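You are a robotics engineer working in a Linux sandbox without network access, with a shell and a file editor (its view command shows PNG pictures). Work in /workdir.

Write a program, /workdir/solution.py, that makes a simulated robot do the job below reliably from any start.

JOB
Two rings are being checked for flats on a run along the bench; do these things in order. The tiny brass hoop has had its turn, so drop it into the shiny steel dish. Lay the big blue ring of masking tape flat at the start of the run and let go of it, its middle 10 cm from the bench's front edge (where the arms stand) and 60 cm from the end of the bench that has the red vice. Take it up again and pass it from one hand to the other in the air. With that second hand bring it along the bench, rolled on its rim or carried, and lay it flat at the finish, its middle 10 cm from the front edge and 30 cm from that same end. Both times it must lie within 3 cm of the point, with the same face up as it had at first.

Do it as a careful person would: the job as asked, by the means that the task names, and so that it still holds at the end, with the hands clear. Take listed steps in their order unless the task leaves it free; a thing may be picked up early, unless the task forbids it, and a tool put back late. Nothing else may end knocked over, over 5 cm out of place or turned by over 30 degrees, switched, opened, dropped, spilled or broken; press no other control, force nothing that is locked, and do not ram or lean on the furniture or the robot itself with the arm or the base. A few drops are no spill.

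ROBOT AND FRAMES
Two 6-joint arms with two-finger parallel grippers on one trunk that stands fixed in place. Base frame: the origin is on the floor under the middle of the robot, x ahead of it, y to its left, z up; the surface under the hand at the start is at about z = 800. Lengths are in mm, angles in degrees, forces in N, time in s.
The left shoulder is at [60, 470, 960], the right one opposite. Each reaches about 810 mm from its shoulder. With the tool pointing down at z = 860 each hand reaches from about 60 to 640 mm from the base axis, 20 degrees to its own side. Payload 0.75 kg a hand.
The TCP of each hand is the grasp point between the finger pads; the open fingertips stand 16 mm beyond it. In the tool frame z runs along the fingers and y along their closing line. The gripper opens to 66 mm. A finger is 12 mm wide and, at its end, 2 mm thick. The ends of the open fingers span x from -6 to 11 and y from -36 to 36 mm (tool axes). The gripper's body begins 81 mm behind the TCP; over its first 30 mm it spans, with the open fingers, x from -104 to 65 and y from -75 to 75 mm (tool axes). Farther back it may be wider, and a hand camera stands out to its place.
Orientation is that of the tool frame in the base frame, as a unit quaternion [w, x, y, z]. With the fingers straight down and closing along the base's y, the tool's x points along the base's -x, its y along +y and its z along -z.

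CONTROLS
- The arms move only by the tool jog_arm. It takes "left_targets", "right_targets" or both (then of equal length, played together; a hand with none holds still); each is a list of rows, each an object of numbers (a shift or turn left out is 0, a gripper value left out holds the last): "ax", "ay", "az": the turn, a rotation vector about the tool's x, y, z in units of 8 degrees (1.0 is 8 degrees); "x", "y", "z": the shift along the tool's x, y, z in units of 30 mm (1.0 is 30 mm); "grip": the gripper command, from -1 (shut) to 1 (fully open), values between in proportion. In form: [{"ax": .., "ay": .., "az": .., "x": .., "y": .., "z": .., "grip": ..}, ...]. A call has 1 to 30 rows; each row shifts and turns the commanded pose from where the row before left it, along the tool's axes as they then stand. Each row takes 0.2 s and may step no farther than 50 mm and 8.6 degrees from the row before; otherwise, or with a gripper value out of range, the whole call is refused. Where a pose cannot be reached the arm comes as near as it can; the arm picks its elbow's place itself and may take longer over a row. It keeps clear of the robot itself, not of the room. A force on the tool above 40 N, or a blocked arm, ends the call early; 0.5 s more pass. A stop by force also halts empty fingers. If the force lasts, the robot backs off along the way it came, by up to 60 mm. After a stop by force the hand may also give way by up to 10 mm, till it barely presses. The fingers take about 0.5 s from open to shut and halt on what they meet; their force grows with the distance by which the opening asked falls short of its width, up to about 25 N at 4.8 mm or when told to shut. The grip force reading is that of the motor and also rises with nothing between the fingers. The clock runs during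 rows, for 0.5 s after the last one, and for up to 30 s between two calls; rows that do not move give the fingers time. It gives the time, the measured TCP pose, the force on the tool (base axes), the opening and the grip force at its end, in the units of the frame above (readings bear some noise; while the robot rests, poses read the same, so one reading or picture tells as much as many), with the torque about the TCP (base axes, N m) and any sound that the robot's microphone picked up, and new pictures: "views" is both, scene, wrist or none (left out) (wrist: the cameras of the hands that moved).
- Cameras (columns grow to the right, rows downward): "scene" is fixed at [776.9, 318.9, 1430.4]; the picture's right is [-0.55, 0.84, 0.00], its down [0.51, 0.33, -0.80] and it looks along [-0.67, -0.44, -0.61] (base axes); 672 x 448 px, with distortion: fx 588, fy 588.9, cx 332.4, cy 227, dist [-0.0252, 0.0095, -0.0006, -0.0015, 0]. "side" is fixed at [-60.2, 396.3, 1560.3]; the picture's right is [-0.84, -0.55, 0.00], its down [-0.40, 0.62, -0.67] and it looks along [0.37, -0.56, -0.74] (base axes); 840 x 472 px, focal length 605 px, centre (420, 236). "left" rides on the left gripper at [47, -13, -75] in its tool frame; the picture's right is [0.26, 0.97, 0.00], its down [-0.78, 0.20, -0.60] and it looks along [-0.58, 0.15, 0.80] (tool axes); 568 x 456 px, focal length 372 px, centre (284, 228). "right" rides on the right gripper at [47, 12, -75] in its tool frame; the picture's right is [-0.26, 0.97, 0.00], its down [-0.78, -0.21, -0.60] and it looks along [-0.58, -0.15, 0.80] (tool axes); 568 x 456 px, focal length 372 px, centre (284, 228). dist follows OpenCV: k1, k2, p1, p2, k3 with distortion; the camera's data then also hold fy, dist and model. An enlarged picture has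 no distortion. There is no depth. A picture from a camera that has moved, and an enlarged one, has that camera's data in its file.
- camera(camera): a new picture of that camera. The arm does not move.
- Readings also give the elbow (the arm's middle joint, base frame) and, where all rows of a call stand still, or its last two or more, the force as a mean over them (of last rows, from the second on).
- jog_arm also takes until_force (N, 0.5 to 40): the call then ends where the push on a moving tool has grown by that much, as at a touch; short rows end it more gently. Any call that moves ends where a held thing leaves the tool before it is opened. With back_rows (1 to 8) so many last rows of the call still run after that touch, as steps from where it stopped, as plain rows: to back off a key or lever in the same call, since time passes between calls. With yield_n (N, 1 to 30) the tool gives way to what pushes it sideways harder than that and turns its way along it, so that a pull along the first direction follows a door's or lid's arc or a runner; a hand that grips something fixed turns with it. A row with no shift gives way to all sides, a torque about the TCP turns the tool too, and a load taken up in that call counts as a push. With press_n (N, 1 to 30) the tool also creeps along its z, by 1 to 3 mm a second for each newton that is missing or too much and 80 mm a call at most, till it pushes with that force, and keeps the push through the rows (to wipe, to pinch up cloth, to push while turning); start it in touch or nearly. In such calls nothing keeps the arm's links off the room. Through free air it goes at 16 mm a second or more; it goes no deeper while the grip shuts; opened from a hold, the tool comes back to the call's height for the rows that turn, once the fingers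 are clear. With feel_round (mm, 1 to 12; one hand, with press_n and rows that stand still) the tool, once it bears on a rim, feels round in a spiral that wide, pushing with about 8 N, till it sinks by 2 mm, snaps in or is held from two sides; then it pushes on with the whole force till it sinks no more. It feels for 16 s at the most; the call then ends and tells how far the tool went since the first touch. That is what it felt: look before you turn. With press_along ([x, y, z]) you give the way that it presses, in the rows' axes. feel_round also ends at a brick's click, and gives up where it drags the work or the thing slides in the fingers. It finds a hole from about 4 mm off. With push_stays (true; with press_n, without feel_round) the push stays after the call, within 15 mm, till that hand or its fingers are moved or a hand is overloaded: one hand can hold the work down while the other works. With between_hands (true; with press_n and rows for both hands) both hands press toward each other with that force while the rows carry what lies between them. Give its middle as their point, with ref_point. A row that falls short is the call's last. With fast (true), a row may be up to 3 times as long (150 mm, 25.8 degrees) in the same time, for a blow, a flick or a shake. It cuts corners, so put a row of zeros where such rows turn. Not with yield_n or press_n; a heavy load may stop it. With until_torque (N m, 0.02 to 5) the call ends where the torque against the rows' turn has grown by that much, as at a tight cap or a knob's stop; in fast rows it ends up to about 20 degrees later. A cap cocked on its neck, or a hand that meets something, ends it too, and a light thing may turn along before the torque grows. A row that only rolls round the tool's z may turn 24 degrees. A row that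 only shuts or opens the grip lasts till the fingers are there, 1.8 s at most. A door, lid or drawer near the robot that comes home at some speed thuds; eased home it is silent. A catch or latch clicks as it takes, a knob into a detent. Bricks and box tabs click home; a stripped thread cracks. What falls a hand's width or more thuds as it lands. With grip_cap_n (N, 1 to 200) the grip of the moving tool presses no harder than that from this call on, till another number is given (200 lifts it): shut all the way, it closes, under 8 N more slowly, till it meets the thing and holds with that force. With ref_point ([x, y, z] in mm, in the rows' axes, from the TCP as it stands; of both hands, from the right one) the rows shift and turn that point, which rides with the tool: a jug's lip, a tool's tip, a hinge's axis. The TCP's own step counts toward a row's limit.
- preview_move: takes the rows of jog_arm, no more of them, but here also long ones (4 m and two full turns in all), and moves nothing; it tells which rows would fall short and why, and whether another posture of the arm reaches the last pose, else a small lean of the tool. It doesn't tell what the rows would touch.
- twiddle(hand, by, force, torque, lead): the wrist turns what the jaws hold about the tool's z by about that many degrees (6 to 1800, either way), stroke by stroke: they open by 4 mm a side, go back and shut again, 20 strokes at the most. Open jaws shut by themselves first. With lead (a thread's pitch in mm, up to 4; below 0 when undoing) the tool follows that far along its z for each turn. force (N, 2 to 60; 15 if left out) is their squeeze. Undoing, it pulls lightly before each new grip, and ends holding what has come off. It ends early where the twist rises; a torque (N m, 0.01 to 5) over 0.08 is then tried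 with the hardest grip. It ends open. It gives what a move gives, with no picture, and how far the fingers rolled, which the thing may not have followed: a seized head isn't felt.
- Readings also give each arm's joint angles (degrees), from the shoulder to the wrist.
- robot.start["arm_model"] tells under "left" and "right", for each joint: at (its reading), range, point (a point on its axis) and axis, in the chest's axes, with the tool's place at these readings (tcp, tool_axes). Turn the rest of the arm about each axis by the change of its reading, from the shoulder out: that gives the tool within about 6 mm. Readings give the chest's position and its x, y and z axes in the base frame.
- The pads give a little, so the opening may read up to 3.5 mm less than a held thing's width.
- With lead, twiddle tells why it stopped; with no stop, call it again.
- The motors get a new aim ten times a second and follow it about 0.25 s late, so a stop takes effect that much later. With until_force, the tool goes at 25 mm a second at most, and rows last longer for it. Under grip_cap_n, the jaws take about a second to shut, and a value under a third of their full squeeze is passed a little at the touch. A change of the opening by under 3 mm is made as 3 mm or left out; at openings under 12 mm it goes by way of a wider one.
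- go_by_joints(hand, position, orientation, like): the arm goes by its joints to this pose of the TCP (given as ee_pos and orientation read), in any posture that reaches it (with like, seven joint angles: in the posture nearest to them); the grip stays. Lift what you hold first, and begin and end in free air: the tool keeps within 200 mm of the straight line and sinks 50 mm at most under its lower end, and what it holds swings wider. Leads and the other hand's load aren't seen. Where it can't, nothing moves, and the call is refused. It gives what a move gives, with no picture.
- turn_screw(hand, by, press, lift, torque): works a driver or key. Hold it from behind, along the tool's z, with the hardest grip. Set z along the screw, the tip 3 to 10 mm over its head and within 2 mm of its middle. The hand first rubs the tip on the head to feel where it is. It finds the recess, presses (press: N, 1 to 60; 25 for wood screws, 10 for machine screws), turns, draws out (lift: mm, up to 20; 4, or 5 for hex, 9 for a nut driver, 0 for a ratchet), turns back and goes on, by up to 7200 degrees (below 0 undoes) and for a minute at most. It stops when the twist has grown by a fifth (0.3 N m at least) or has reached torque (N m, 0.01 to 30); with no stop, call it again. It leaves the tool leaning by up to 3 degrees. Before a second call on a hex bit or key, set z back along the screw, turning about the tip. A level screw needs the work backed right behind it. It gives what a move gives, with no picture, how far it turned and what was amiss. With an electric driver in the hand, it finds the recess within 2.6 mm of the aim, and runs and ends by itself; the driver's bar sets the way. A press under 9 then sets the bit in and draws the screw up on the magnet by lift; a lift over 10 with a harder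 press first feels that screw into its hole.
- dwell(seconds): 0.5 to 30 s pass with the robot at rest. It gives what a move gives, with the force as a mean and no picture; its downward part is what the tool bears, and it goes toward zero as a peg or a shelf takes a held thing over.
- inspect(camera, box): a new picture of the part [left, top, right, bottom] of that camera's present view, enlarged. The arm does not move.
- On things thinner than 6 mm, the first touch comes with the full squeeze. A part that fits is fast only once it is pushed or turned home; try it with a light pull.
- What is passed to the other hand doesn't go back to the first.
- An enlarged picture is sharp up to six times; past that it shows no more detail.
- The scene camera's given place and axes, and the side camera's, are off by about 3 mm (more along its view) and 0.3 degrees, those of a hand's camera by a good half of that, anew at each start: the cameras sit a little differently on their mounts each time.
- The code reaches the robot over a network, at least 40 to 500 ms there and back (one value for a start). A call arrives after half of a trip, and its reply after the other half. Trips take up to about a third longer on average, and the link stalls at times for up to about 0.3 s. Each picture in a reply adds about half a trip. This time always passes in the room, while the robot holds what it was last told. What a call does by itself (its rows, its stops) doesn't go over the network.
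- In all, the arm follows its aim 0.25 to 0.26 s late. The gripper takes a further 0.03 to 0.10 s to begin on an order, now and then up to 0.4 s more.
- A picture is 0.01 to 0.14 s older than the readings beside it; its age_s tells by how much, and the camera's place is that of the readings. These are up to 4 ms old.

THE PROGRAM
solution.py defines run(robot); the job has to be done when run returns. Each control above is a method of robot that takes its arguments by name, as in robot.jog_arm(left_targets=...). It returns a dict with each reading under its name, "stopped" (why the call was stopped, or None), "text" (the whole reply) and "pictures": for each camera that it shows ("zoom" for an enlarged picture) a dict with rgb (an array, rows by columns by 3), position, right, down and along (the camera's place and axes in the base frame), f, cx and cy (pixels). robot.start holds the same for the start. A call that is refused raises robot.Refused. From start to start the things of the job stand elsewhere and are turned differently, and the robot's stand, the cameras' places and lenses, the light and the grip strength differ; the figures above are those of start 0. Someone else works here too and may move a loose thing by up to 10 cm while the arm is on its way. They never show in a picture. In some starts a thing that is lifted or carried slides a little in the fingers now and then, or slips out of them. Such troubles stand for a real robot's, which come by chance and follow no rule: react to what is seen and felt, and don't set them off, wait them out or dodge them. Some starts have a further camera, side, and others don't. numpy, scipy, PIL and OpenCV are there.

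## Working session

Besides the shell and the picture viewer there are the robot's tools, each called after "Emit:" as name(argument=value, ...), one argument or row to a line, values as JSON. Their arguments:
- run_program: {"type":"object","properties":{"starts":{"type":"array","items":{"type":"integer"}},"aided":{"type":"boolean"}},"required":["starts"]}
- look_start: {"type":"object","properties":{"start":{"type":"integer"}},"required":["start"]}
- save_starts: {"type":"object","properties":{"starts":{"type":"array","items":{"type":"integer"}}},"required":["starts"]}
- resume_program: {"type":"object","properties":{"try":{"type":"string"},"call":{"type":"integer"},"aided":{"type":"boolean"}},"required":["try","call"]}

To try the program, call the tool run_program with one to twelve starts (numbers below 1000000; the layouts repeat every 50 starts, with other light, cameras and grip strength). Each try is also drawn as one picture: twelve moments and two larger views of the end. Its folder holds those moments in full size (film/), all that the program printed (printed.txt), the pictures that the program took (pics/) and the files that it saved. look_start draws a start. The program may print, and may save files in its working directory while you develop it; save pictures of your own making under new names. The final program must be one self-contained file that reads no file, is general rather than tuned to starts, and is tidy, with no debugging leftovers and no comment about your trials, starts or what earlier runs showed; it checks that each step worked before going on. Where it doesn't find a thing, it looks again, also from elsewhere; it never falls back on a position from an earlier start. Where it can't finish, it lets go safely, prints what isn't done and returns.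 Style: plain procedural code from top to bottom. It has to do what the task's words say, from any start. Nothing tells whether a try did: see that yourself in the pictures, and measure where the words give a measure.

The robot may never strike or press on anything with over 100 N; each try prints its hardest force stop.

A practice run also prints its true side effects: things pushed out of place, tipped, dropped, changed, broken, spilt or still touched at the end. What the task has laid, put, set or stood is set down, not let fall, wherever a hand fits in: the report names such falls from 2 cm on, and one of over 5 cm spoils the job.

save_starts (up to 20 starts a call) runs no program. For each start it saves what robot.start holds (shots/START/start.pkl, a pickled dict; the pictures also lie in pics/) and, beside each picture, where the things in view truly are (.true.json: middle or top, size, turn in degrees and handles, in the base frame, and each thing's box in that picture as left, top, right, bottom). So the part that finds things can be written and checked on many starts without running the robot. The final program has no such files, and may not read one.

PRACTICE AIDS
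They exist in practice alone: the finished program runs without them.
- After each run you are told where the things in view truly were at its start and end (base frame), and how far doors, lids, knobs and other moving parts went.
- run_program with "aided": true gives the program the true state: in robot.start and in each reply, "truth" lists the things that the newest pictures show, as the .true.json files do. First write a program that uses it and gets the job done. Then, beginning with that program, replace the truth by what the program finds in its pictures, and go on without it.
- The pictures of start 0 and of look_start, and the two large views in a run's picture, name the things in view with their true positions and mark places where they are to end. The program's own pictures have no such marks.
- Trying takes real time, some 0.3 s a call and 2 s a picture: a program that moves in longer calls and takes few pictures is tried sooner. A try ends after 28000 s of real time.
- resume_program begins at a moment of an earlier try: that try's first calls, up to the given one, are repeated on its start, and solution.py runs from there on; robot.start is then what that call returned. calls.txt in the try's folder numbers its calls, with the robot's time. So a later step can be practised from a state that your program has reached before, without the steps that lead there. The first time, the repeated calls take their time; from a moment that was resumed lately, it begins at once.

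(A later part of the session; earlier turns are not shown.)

Emit:
run_program(
  starts=[0,9,13],
  aided=true,
)

```text
start 0: the program ran to its end; ended at 85 s after 43 calls; force stops 0; side effects: none; picture: runs/003_start0/film.png
truly, at the start (base frame, mm): mast hoop middle [294.0, 81.0, 801.0], turned -140.0 degrees; parts dish top [388.0, -31.0, 810.0], turned 2.0 degrees; masking tape middle [380.0, -211.0, 812.0], turned 95.0 degrees; bench front strip top [320.0, -500.0, 800.0], turned -90.0 degrees; steel parts dish middle [388.0, -31.0, 815.0], turned 2.0 degrees; marker cap middle [555.0, -274.0, 807.0], turned 156.0 degrees; pin vice middle [521.0, -359.0, 810.0], turned -22.0 degrees; glue tube cap middle [536.0, -329.0, 810.0], turned -141.0 degrees; steel rule middle [561.0, -280.0, 803.0], turned 151.0 degrees; glue tube middle [548.0, -344.0, 807.0], turned -141.0 degrees; vice knob middle [496.0, 290.0, 830.0], turned to 0.0 degrees (shut 0.0, open 2160.0); flat marker middle [607.0, -297.0, 807.0], turned 156.0 degrees; lime strip middle [606.0, -318.0, 804.0], turned 151.0 degrees; vice jaw middle [563.0, 290.0, 844.0], slid to 0.0 (shut 0.0, open 18.0); paper scrap middle [595.0, -352.0, 804.0], its own corners [[570.0, -340.0, 803.0], [574.0, -387.0, 803.0], [634.0, -362.0, 804.0], [614.0, -331.0, 806.0]], 100% lying open; black bottle cap middle [589.0, -375.0, 807.0], turned -90.0 degrees
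truly, at the end (base frame, mm): mast hoop middle [294.0, 81.0, 801.0], turned -140.0 degrees; parts dish top [388.0, -31.0, 810.0], turned 2.0 degrees; masking tape middle [334.0, -286.0, 812.0], turned 93.0 degrees; bench front strip top [320.0, -500.0, 800.0], turned -90.0 degrees; vice knob middle [496.0, 290.0, 830.0], turned to 0.0 degrees (shut 0.0, open 2160.0); pin vice middle [521.0, -359.0, 810.0], turned -22.0 degrees; glue tube cap middle [536.0, -329.0, 810.0], turned -141.0 degrees; walnut batten middle [541.0, -513.0, 804.0], turned -129.0 degrees; glue tube middle [548.0, -344.0, 807.0], turned -141.0 degrees; vice jaw middle [563.0, 290.0, 844.0], slid to 0.0 (shut 0.0, open 18.0); fighting top middle [580.0, -453.0, 805.0], turned -86.0 degrees; nail file middle [582.0, -401.0, 805.0], turned -12.0 degrees; black bottle cap middle [589.0, -375.0, 807.0], turned -90.0 degrees; marker cap middle [555.0, -274.0, 807.0], turned 156.0 degrees; steel rule middle [561.0, -280.0, 803.0], turned 151.0 degrees; paper scrap middle [595.0, -352.0, 804.0], its own corners [[570.0, -340.0, 803.0], [574.0, -387.0, 803.0], [634.0, -362.0, 804.0], [614.0, -331.0, 806.0]], 100% lying open
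truly, parts that move: vice knob turns from 0 (shut) to 2160 (open) degrees: 0 at the start, 0 to 0 on the way, 0 at the end; vice jaw slides from 0 (shut) to 18 (open) mm: 0 at the start, 0 to 0 on the way, 0 at the end; sanding disc turns from 0 (shut) to 360 (open) degrees: 0 at the start, 0 to 0 on the way, 0 at the end
] [-1.  -0.6 -0.2] F [0.6, 0.7, 7.0] q [38.9, -2.0, 0.0, 102.2, 0.4, 78.8, 38.5] o 66.0 0.0
look left None cmd [330. 150. 900.] err [-2.   2.3  3.8] [-0.2  0.1 -0.2] F [-9.3, 12.0, -0.4] q [49.8, 16.7, 0.0, 98.2, 0.2, 65.0, 49.4] o 66.0 0.0
look left None cmd [330.   0. 900.] err [-0.2  1.9  3.3] [-0.2 -0.2 -0.2] F [-12.8, 23.0, -3.4] q [60.0, 41.2, 0.0, 57.1, 0.0, 81.4, 59.8] o 66.0 0.1
look left None cmd [ 330. -100.  900.] err [ 0.7 48.5  3.3] [ 0.2  0.  -0.5] F [-6.3, 13.1, -0.4] q [62.6, 63.0, 0.0, 15.5, 0.0, 101.8, 62.2] o 66.0 0.0
    ['left hand out of reach, approached as far as the arm can: row 3 (row 3: the arm is stretched; short by 25.0 mm and 0.0 degrees)']
look left None cmd [ 260.    0. 1000.] err [  2.2  50.1 -12.6] [ 1.1  0.3 -0.3] F [10.2, -20.9, 3.7] q [64.3, 22.9, 0.0, 72.2, -0.1, 86.2, 64.0] o 66.0 0.0
look left None cmd [260. 100. 900.] err [ 0.7 50.7 -7. ] [0.9 0.3 0.2] F [8.6, -15.2, -2.1] q [58.0, 11.9, 0.0, 107.8, -0.3, 61.3, 8.3] o 66.0 0.0
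look left None cmd [450. 100. 900.] err [-0.4 50.9  3.2] [-0.3 -0.4  0.1] F [-17.5, 13.3, -2.1] q [39.4, 32.7, 0.0, 72.2, 0.0, 74.6, -10.5] o 66.0 0.1
look left None cmd [400. 100. 900.] err [  0.9  50.5 -10.4] [1.  1.1 0.6] F [16.3, -14.6, -2.3] q [43.1, 27.9, 0.0, 83.2, 0.1, 70.5, -46.4] o 66.0 0.1
look left None cmd [400. 100. 900.] err [-0.4 49.6 -8.8] [ 0.7  1.1 -0.1] F [15.3, -10.0, -4.3] q [32.9, 19.1, 0.0, 102.9, 34.8, 47.6, -78.5] o 66.0 0.0
look left None cmd [400.  50. 900.] err [ 0.6 49.7  3.6] [-0.6 -0.3  0.3] F [-19.7, 26.9, -3.0] q [54.0, 54.5, 0.0, 37.0, -18.3, 111.9, -39.0] o 66.0 0.1
look left None cmd [400.  50. 950.] err [  0.8  49.4 -12.7] [ 1.1  1.1 -0.1] F [16.9, -19.4, 1.6] q [47.4, 32.7, 0.0, 65.5, 0.0, 83.4, 47.3] o 66.0 0.1
look left None cmd [400. 150. 950.] err [ 0.4 49.5 -8.3] [ 0.6  1.1 -0.2] F [16.5, -12.3, 1.5] q [38.4, 18.4, 0.0, 87.9, 0.3, 74.9, 128.0] o 66.0 0.0
look left None cmd [400. 150. 950.] err [ 0.1 49.3 -7.2] [ 0.6  1.2 -0.3] F [15.3, -8.7, -0.2] q [26.6, 10.5, 0.0, 104.6, 32.5, 56.5, 100.3] o 66.0 0.0
look left None cmd [400.  50. 920.] err [-2.  52.8  4.8] [-0.4  0.   0. ] F [-11.8, 10.4, 0.0] q [38.2, 19.8, 0.0, 94.8, 31.4, 50.0, 110.9] o 66.0 0.1
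look left None cmd [ 330.  250. 1000.] err [ 3.6 48.7 -2.6] [-0.2  0.5  0. ] F [12.7, -8.1, 0.9] q [31.8, -5.3, 0.0, 108.2, 0.5, 77.5, 31.6] o 66.0 0.1
park left None cmd [ 330.  380. 1080.] err [-0.1 53.3 -8.5] [-0.5  1.3 -0.1] F [1.1, -1.4, -8.3] q [7.3, -15.6, 0.0, 104.4, 0.7, 92.5, 7.2] o 66.0 0.0

start 9: the program ran to its end; ended at 88 s after 43 calls; force stops 0; side effects: none; picture: runs/003_start9/film.png
truly, at the start (base frame, mm): mast hoop middle [377.0, -74.0, 801.0], turned -73.0 degrees; parts dish top [528.0, -30.0, 810.0], turned -28.0 degrees; masking tape middle [493.0, -187.0, 812.0], turned 99.0 degrees; bench front strip top [420.0, -500.0, 800.0], turned -90.0 degrees; steel parts dish middle [528.0, -30.0, 815.0], turned -28.0 degrees; pin vice middle [621.0, -359.0, 810.0], turned -22.0 degrees; glue tube cap middle [636.0, -329.0, 810.0], turned -141.0 degrees; marker cap middle [655.0, -274.0, 807.0], turned 156.0 degrees; glue tube middle [648.0, -344.0, 807.0], turned -141.0 degrees; steel rule middle [661.0, -280.0, 803.0], turned 151.0 degrees; black bottle cap middle [689.0, -375.0, 807.0], turned -90.0 degrees
truly, at the end (base frame, mm): mast hoop middle [377.0, -74.0, 801.0], turned -73.0 degrees; parts dish top [528.0, -30.0, 810.0], turned -28.0 degrees; masking tape middle [493.0, -187.0, 812.0], turned 99.0 degrees; bench front strip top [420.0, -500.0, 800.0], turned -90.0 degrees; vice knob middle [596.0, 290.0, 830.0], turned to 0.0 degrees (shut 0.0, open 2160.0); pin vice middle [621.0, -359.0, 810.0], turned -22.0 degrees; glue tube cap middle [636.0, -329.0, 810.0], turned -141.0 degrees; walnut batten middle [641.0, -513.0, 804.0], turned -129.0 degrees; glue tube middle [648.0, -344.0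, 807.0], turned -141.0 degrees; vice jaw middle [663.0, 290.0, 844.0], slid to 0.0 (shut 0.0, open 18.0); fighting top middle [680.0, -453.0, 805.0], turned -86.0 degrees; nail file middle [682.0, -401.0, 805.0], turned -12.0 degrees; marker cap middle [655.0, -274.0, 807.0], turned 156.0 degrees; black bottle cap middle [689.0, -375.0, 807.0], turned -90.0 degrees; steel rule middle [661.0, -280.0, 803.0], turned 151.0 degrees
truly, parts that move: vice knob turns from 0 (shut) to 2160 (open) degrees: 0 at the start, 0 to 0 on the way, 0 at the end; vice jaw slides from 0 (shut) to 18 (open) mm: 0 at the start, 0 to 0 on the way, 0 at the end; sanding disc turns from 0 (shut) to 360 (open) degrees: 0 at the start, 0 to 0 on the way, 0 at the end; sander switch turns from -12 (shut) to 12 (open) degrees: -12 at the start, -12 to -12 on the way, -12 at the end
  7.5] [-1.  -0.6 -0.1] F [1.4, -0.8, 6.8] q [39.2, -2.0, 0.0, 102.6, 0.4, 78.4, 39.0] o 66.1 0.0
look left None cmd [330. 150. 900.] err [-2.9  4.6  4.3] [-0.2 -0.1 -0.1] F [-8.1, 11.4, 1.1] q [49.7, 16.2, 0.0, 98.9, 0.2, 64.7, 49.5] o 66.1 0.0
look left None cmd [330.   0. 900.] err [-2.1  0.1  5.8] [-0.2 -0.2 -0.1] F [-10.1, 21.5, -3.8] q [60.3, 41.2, 0.0, 56.7, -0.1, 81.7, 60.2] o 66.1 0.0
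look left None cmd [ 330. -100.  900.] err [ 0.2 45.8  3.6] [-0.2 -0.2 -0.2] F [-4.1, 7.9, 1.5] q [62.8, 63.9, 0.0, 13.6, -0.1, 102.1, 62.5] o 66.1 0.0
    ['left hand out of reach, approached as far as the arm can: row 3 (row 3: the arm is stretched; short by 21.0 mm and 0.0 degrees)']
look left None cmd [ 260.    0. 1000.] err [ 0.7 46.9 -8.8] [ 1.3  0.3 -0.1] F [9.3, -18.8, 3.8] q [64.7, 23.3, 0.0, 70.7, -0.2, 87.2, 64.6] o 66.1 0.0
look left None cmd [260. 100. 900.] err [-0.1 44.7 -3.8] [0.7 0.2 0.1] F [7.2, -13.5, -1.1] q [58.5, 12.2, 0.0, 106.7, -0.2, 61.9, 8.6] o 66.1 0.1
look left None cmd [450. 100. 900.] err [-0.3 45.5  3.9] [-0.4 -0.4 -0.1] F [-15.1, 12.1, -2.2] q [39.7, 33.3, 0.0, 71.1, 0.1, 75.0, -10.4] o 66.1 0.3
look left None cmd [400. 100. 900.] err [  0.3  46.9 -10.1] [0.6 1.1 0.4] F [13.6, -12.3, -0.7] q [43.4, 28.0, 0.0, 83.0, 0.2, 70.3, -46.4] o 66.1 0.0
look left None cmd [400. 100. 900.] err [-0.4 45.3 -8.7] [ 0.4  1.2 -0.1] F [13.5, -9.2, -3.1] q [33.4, 19.5, 0.0, 102.2, 34.9, 47.7, -77.9] o 66.1 0.0
look left None cmd [400.  50. 900.] err [ 1.3 46.1  4.1] [-0.7 -0.3 -0.2] F [-17.4, 26.4, -2.9] q [54.2, 55.8, 0.0, 34.3, -18.4, 113.1, -39.7] o 66.1 0.0
look left None cmd [400.  50. 950.] err [  0.3  45.7 -12.8] [ 0.7  1.1 -0.1] F [16.1, -18.4, 2.9] q [47.6, 33.0, 0.0, 65.1, 0.4, 83.2, 47.3] o 66.1 0.0
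look left None cmd [400. 150. 950.] err [-0.6 46.2 -8.5] [ 0.2  1.2 -0.3] F [13.4, -12.1, 0.9] q [38.6, 18.5, 0.0, 87.8, 0.6, 74.7, 128.0] o 66.1 0.1
look left None cmd [400. 150. 950.] err [-0.8 45.9 -6. ] [ 0.1  1.  -0.4] F [13.8, -7.0, 0.3] q [27.0, 10.5, 0.0, 104.7, 33.1, 56.1, 100.0] o 66.1 0.1
look left None cmd [400.  50. 920.] err [-0.3 48.2  5.8] [-0.3 -0.1 -0.2] F [-10.1, 11.1, -0.1] q [38.5, 20.4, 0.0, 93.6, 31.0, 50.3, 111.4] o 66.1 0.0
look left None cmd [ 330.  250. 1000.] err [ 1.4 45.8 -0.2] [-0.5  0.6  0.2] F [9.4, -4.1, -1.1] q [32.3, -5.5, 0.0, 107.9, 0.7, 77.8, 32.4] o 66.1 0.1
park left None cmd [ 330.  380. 1080.] err [ 0.4 47.  -6.6] [-0.7  1.3  0.2] F [1.9, -0.9, -8.1] q [8.4, -15.4, 0.0, 103.9, 0.9, 92.6, 8.6] o 66.1 0.2

start 13: the program ran to its end; ended at 83 s after 43 calls; force stops 0; side effects: none; picture: runs/003_start13/film.png
truly, at the start (base frame, mm): mast hoop middle [295.0, -52.0, 801.0], turned -50.0 degrees; parts dish top [424.0, -47.0, 810.0], turned -163.0 degrees; masking tape middle [437.0, -225.0, 812.0], turned 8.0 degrees; bench front strip top [370.0, -500.0, 800.0], turned -90.0 degrees; steel parts dish middle [424.0, -47.0, 815.0], turned -163.0 degrees; vice knob middle [546.0, 290.0, 830.0], turned to 0.0 degrees (shut 0.0, open 2160.0); vice jaw middle [613.0, 290.0, 844.0], slid to 0.0 (shut 0.0, open 18.0); pencil middle [675.0, -50.0, 804.0], turned -86.0 degrees; pin vice middle [571.0, -359.0, 810.0], turned -22.0 degrees; marker cap middle [605.0, -274.0, 807.0], turned 156.0 degrees; glue tube cap middle [586.0, -329.0, 810.0], turned -141.0 degrees
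truly, at the end (base frame, mm): mast hoop middle [295.0, -52.0, 801.0], turned -50.0 degrees; parts dish top [424.0, -47.0, 810.0], turned -163.0 degrees; masking tape middle [437.0, -225.0, 812.0], turned 8.0 degrees; bench front strip top [370.0, -500.0, 800.0], turned -90.0 degrees; vice knob middle [546.0, 290.0, 830.0], turned to 0.0 degrees (shut 0.0, open 2160.0); pin vice middle [571.0, -359.0, 810.0], turned -22.0 degrees; glue tube cap middle [586.0, -329.0, 810.0], turned -141.0 degrees; walnut batten middle [591.0, -513.0, 804.0], turned -129.0 degrees; glue tube middle [598.0, -344.0, 807.0], turned -141.0 degrees; vice jaw middle [613.0, 290.0, 844.0], slid to 0.0 (shut 0.0, open 18.0); fighting top middle [630.0, -453.0, 805.0], turned -86.0 degrees; nail file middle [632.0, -401.0, 805.0], turned -12.0 degrees; black bottle cap middle [639.0, -375.0, 807.0], turned -90.0 degrees; marker cap middle [605.0, -274.0, 807.0], turned 156.0 degrees; steel rule middle [611.0, -280.0, 803.0], turned 151.0 degrees; paper scrap middle [645.0, -352.0, 804.0], its own corners [[620.0, -340.0, 803.0], [624.0, -387.0, 803.0], [684.0, -362.0, 804.0], [664.0, -331.0, 806.0]], 100% lying open
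truly, parts that move: vice knob turns from 0 (shut) to 2160 (open) degrees: 0 at the start, 0 to 0 on the way, 0 at the end; vice jaw slides from 0 (shut) to 18 (open) mm: 0 at the start, 0 to 0 on the way, 0 at the end; sanding disc turns from 0 (shut) to 360 (open) degrees: 0 at the start, 0 to 0 on the way, 0 at the end
[-0.9 -0.3  0.1] F [1.3, 0.8, 5.9] q [38.5, -1.7, 0.0, 102.4, 0.5, 78.6, 38.4] o 66.1 0.1
look left None cmd [330. 150. 900.] err [-2.6  2.5  3.7] [-0.2  0.3  0.1] F [-10.1, 13.1, 0.6] q [49.7, 16.7, 0.0, 98.3, 0.4, 65.2, 49.6] o 66.1 0.1
look left None cmd [330.   0. 900.] err [-1.4  3.9  2.3] [-0.2  0.1  0. ] F [-11.8, 24.1, -3.0] q [60.0, 40.8, 0.0, 58.1, 0.2, 81.0, 59.9] o 66.1 0.0
look left None cmd [ 330. -100.  900.] err [-2.8 45.4  1. ] [ 0.1  0.2 -0.2] F [-1.3, 2.8, 2.7] q [63.0, 64.7, 0.0, 12.6, 0.2, 102.9, 62.8] o 66.1 0.0
    ['left hand out of reach, approached as far as the arm can: row 3 (row 3: the arm is stretched; short by 19.0 mm and 0.0 degrees)']
look left None cmd [ 260.    0. 1000.] err [  1.5  46.8 -12.3] [ 1.5  0.5 -0.1] F [11.7, -21.8, 4.7] q [64.6, 23.7, 0.0, 70.7, -0.1, 87.1, 64.5] o 66.1 0.1
look left None cmd [260. 100. 900.] err [-1.2 45.3 -5.4] [1.1 0.5 0.1] F [7.7, -16.3, -1.8] q [58.6, 12.4, 0.0, 106.7, -0.1, 62.2, 8.6] o 66.1 0.1
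look left None cmd [450. 100. 900.] err [-3.4 46.5  4.9] [-0.3 -0.   0.1] F [-16.6, 13.6, -2.3] q [39.8, 33.0, 0.0, 71.4, 0.2, 75.5, -10.2] o 66.1 0.1
look left None cmd [400. 100. 900.] err [ -0.3  47.6 -12. ] [0.9 1.4 0.5] F [16.2, -14.4, -1.4] q [43.4, 28.2, 0.0, 83.0, 0.3, 70.4, -46.3] o 66.1 0.0
look left None cmd [400. 100. 900.] err [ -2.2  44.3 -10.4] [ 0.5  1.4 -0.5] F [15.8, -10.6, -2.8] q [33.6, 19.7, 0.0, 102.4, 35.0, 47.6, -78.3] o 66.1 0.0
look left None cmd [400.  50. 900.] err [ 0.1 45.1  4.4] [-0.5 -0.3  0.3] F [-19.9, 28.9, -3.4] q [54.3, 56.3, 0.0, 33.5, -18.4, 113.8, -39.2] o 66.1 0.0
look left None cmd [400.  50. 950.] err [  0.   43.7 -14.8] [ 1.   1.4 -0.5] F [18.5, -20.7, 2.1] q [47.8, 33.7, 0.0, 64.3, 0.3, 83.8, 47.1] o 66.1 0.2
look left None cmd [400. 150. 950.] err [-0.8 43.1 -8.7] [ 0.5  1.1 -0.3] F [16.8, -13.6, 1.4] q [39.1, 18.9, 0.0, 87.2, 0.4, 75.0, 128.6] o 66.1 0.0
look left None cmd [400. 150. 950.] err [-1.5 43.7 -7.6] [ 0.3  1.4 -0.3] F [16.2, -8.7, -0.8] q [27.4, 10.8, 0.0, 104.4, 32.9, 56.1, 100.9] o 66.1 0.1
look left None cmd [400.  50. 920.] err [-2.7 46.9  3.5] [-0.2  0.1 -0.1] F [-12.7, 12.3, -0.3] q [38.9, 20.5, 0.0, 93.9, 31.0, 50.0, 111.7] o 66.1 0.0
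look left None cmd [ 330.  250. 1000.] err [ 2.2 44.2 -3.9] [-0.5  0.6  0.2] F [13.0, -8.1, 0.0] q [32.5, -5.0, 0.0, 108.2, 0.7, 77.2, 32.5] o 66.1 0.1
park left None cmd [ 330.  380. 1080.] err [-1.7 45.2 -8.3] [-0.7  1.4  0.2] F [2.3, -0.9, -8.9] q [8.8, -15.7, 0.0, 104.4, 0.9, 92.5, 9.0] o 66.1 0.0
```

```bash
cd /workdir && cat > dev/vis.py <<'E'
import pickle, numpy as np, cv2
from scipy.spatial.transform import Rotation as Rot
np.set_printoptions(precision=2, suppress=True, linewidth=200)
def axes(p):
    A=np.array([p['right'],p['down'],p['along']],float)
    u,_,vt=np.linalg.svd(A); return u@vt
def project(p,X):
    c=(np.asarray(X,float)-p['position'])@axes(p).T
    z=np.where(c[...,2]>1,c[...,2],np.nan)
    x=c[...,0]/z;y=c[...,1]/z
    if p.get('dist') is not None:
        k1,k2,p1,p2,k3=p['dist'];r2=np.minimum(x*x+y*y,2)
        g=1+r2*(k1+r2*(k2+r2*k3))
        x,y=x*g+2*p1*x*y+p2*(r2+2*x*x),y*g+p1*(r2+2*y*y)+2*p2*x*y
    return np.stack([p['f']*x+p['cx'],p.get('fy',p['f'])*y+p['cy']],-1)
def ortho(p,x0=150,x1=750,y0=-500,y1=560,res=1.0,z=800,img=None):
    xs=np.arange(x0,x1,res);ys=np.arange(y0,y1,res)
    X=np.stack(np.broadcast_arrays(xs[:,None],ys[None,:],z),-1)
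    uv=np.nan_to_num(project(p,X)-0.5,nan=-99).astype(np.float32)
    img=p['rgb'] if img is None else img
    H,W=img.shape[:2]
    ok=(uv[...,0]>1)&(uv[...,0]<W-2)&(uv[...,1]>1)&(uv[...,1]<H-2)
    return cv2.remap(img,uv[...,0],uv[...,1],cv2.INTER_LINEAR)*(ok[...,None] if img.ndim==3 else ok),ok
def wr(f,im): cv2.imwrite(f,cv2.cvtColor(im,cv2.COLOR_RGB2BGR) if im.ndim==3 else im)
def hp(im,ok,s0=0.8,s1=6):
    g=np.log(im.astype(np.float32).mean(-1)+10);w=ok.astype(np.float32)
    a=cv2.GaussianBlur(g*w,(0,0),s0)/(cv2.GaussianBlur(w,(0,0),s0)+1e-6)
    b=cv2.GaussianBlur(g*w,(0,0),s1)/(cv2.GaussianBlur(w,(0,0),s1)+1e-6)
    return (a-b)*w
E
cat > dev/a1.py <<'E'
import sys; sys.path.insert(0,'dev')
from vis import *
L=pickle.load(open('runs/003_start13/log.pkl','rb'))
out=[]
for cam in('scene','side'):
    M=None
    for tag,r,c in L:
        if tag=='tile:'+cam:
            o,ok=ortho(r['pictures']['zoom'])
            if M is None: M=o;K=ok
            else: M[ok]=o[ok];K|=ok
    h=np.clip(hp(M,K)*2000+128,0,255).astype(np.uint8)
    out.append(np.hstack([M,np.dstack([h]*3)]))
ws=[r['pictures']['right'] for tag,r,c in L if tag=='look' and 'right' in r['pictures']]
o,ok=ortho(ws[4]);h=np.clip(hp(o,ok)*2000+128,0,255).astype(np.uint8)
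out.append(np.hstack([o,np.dstack([h]*3)]))
wr('v/a.png',np.vstack(out))
E
python3 dev/a1.py
```

```text
(no output)
```

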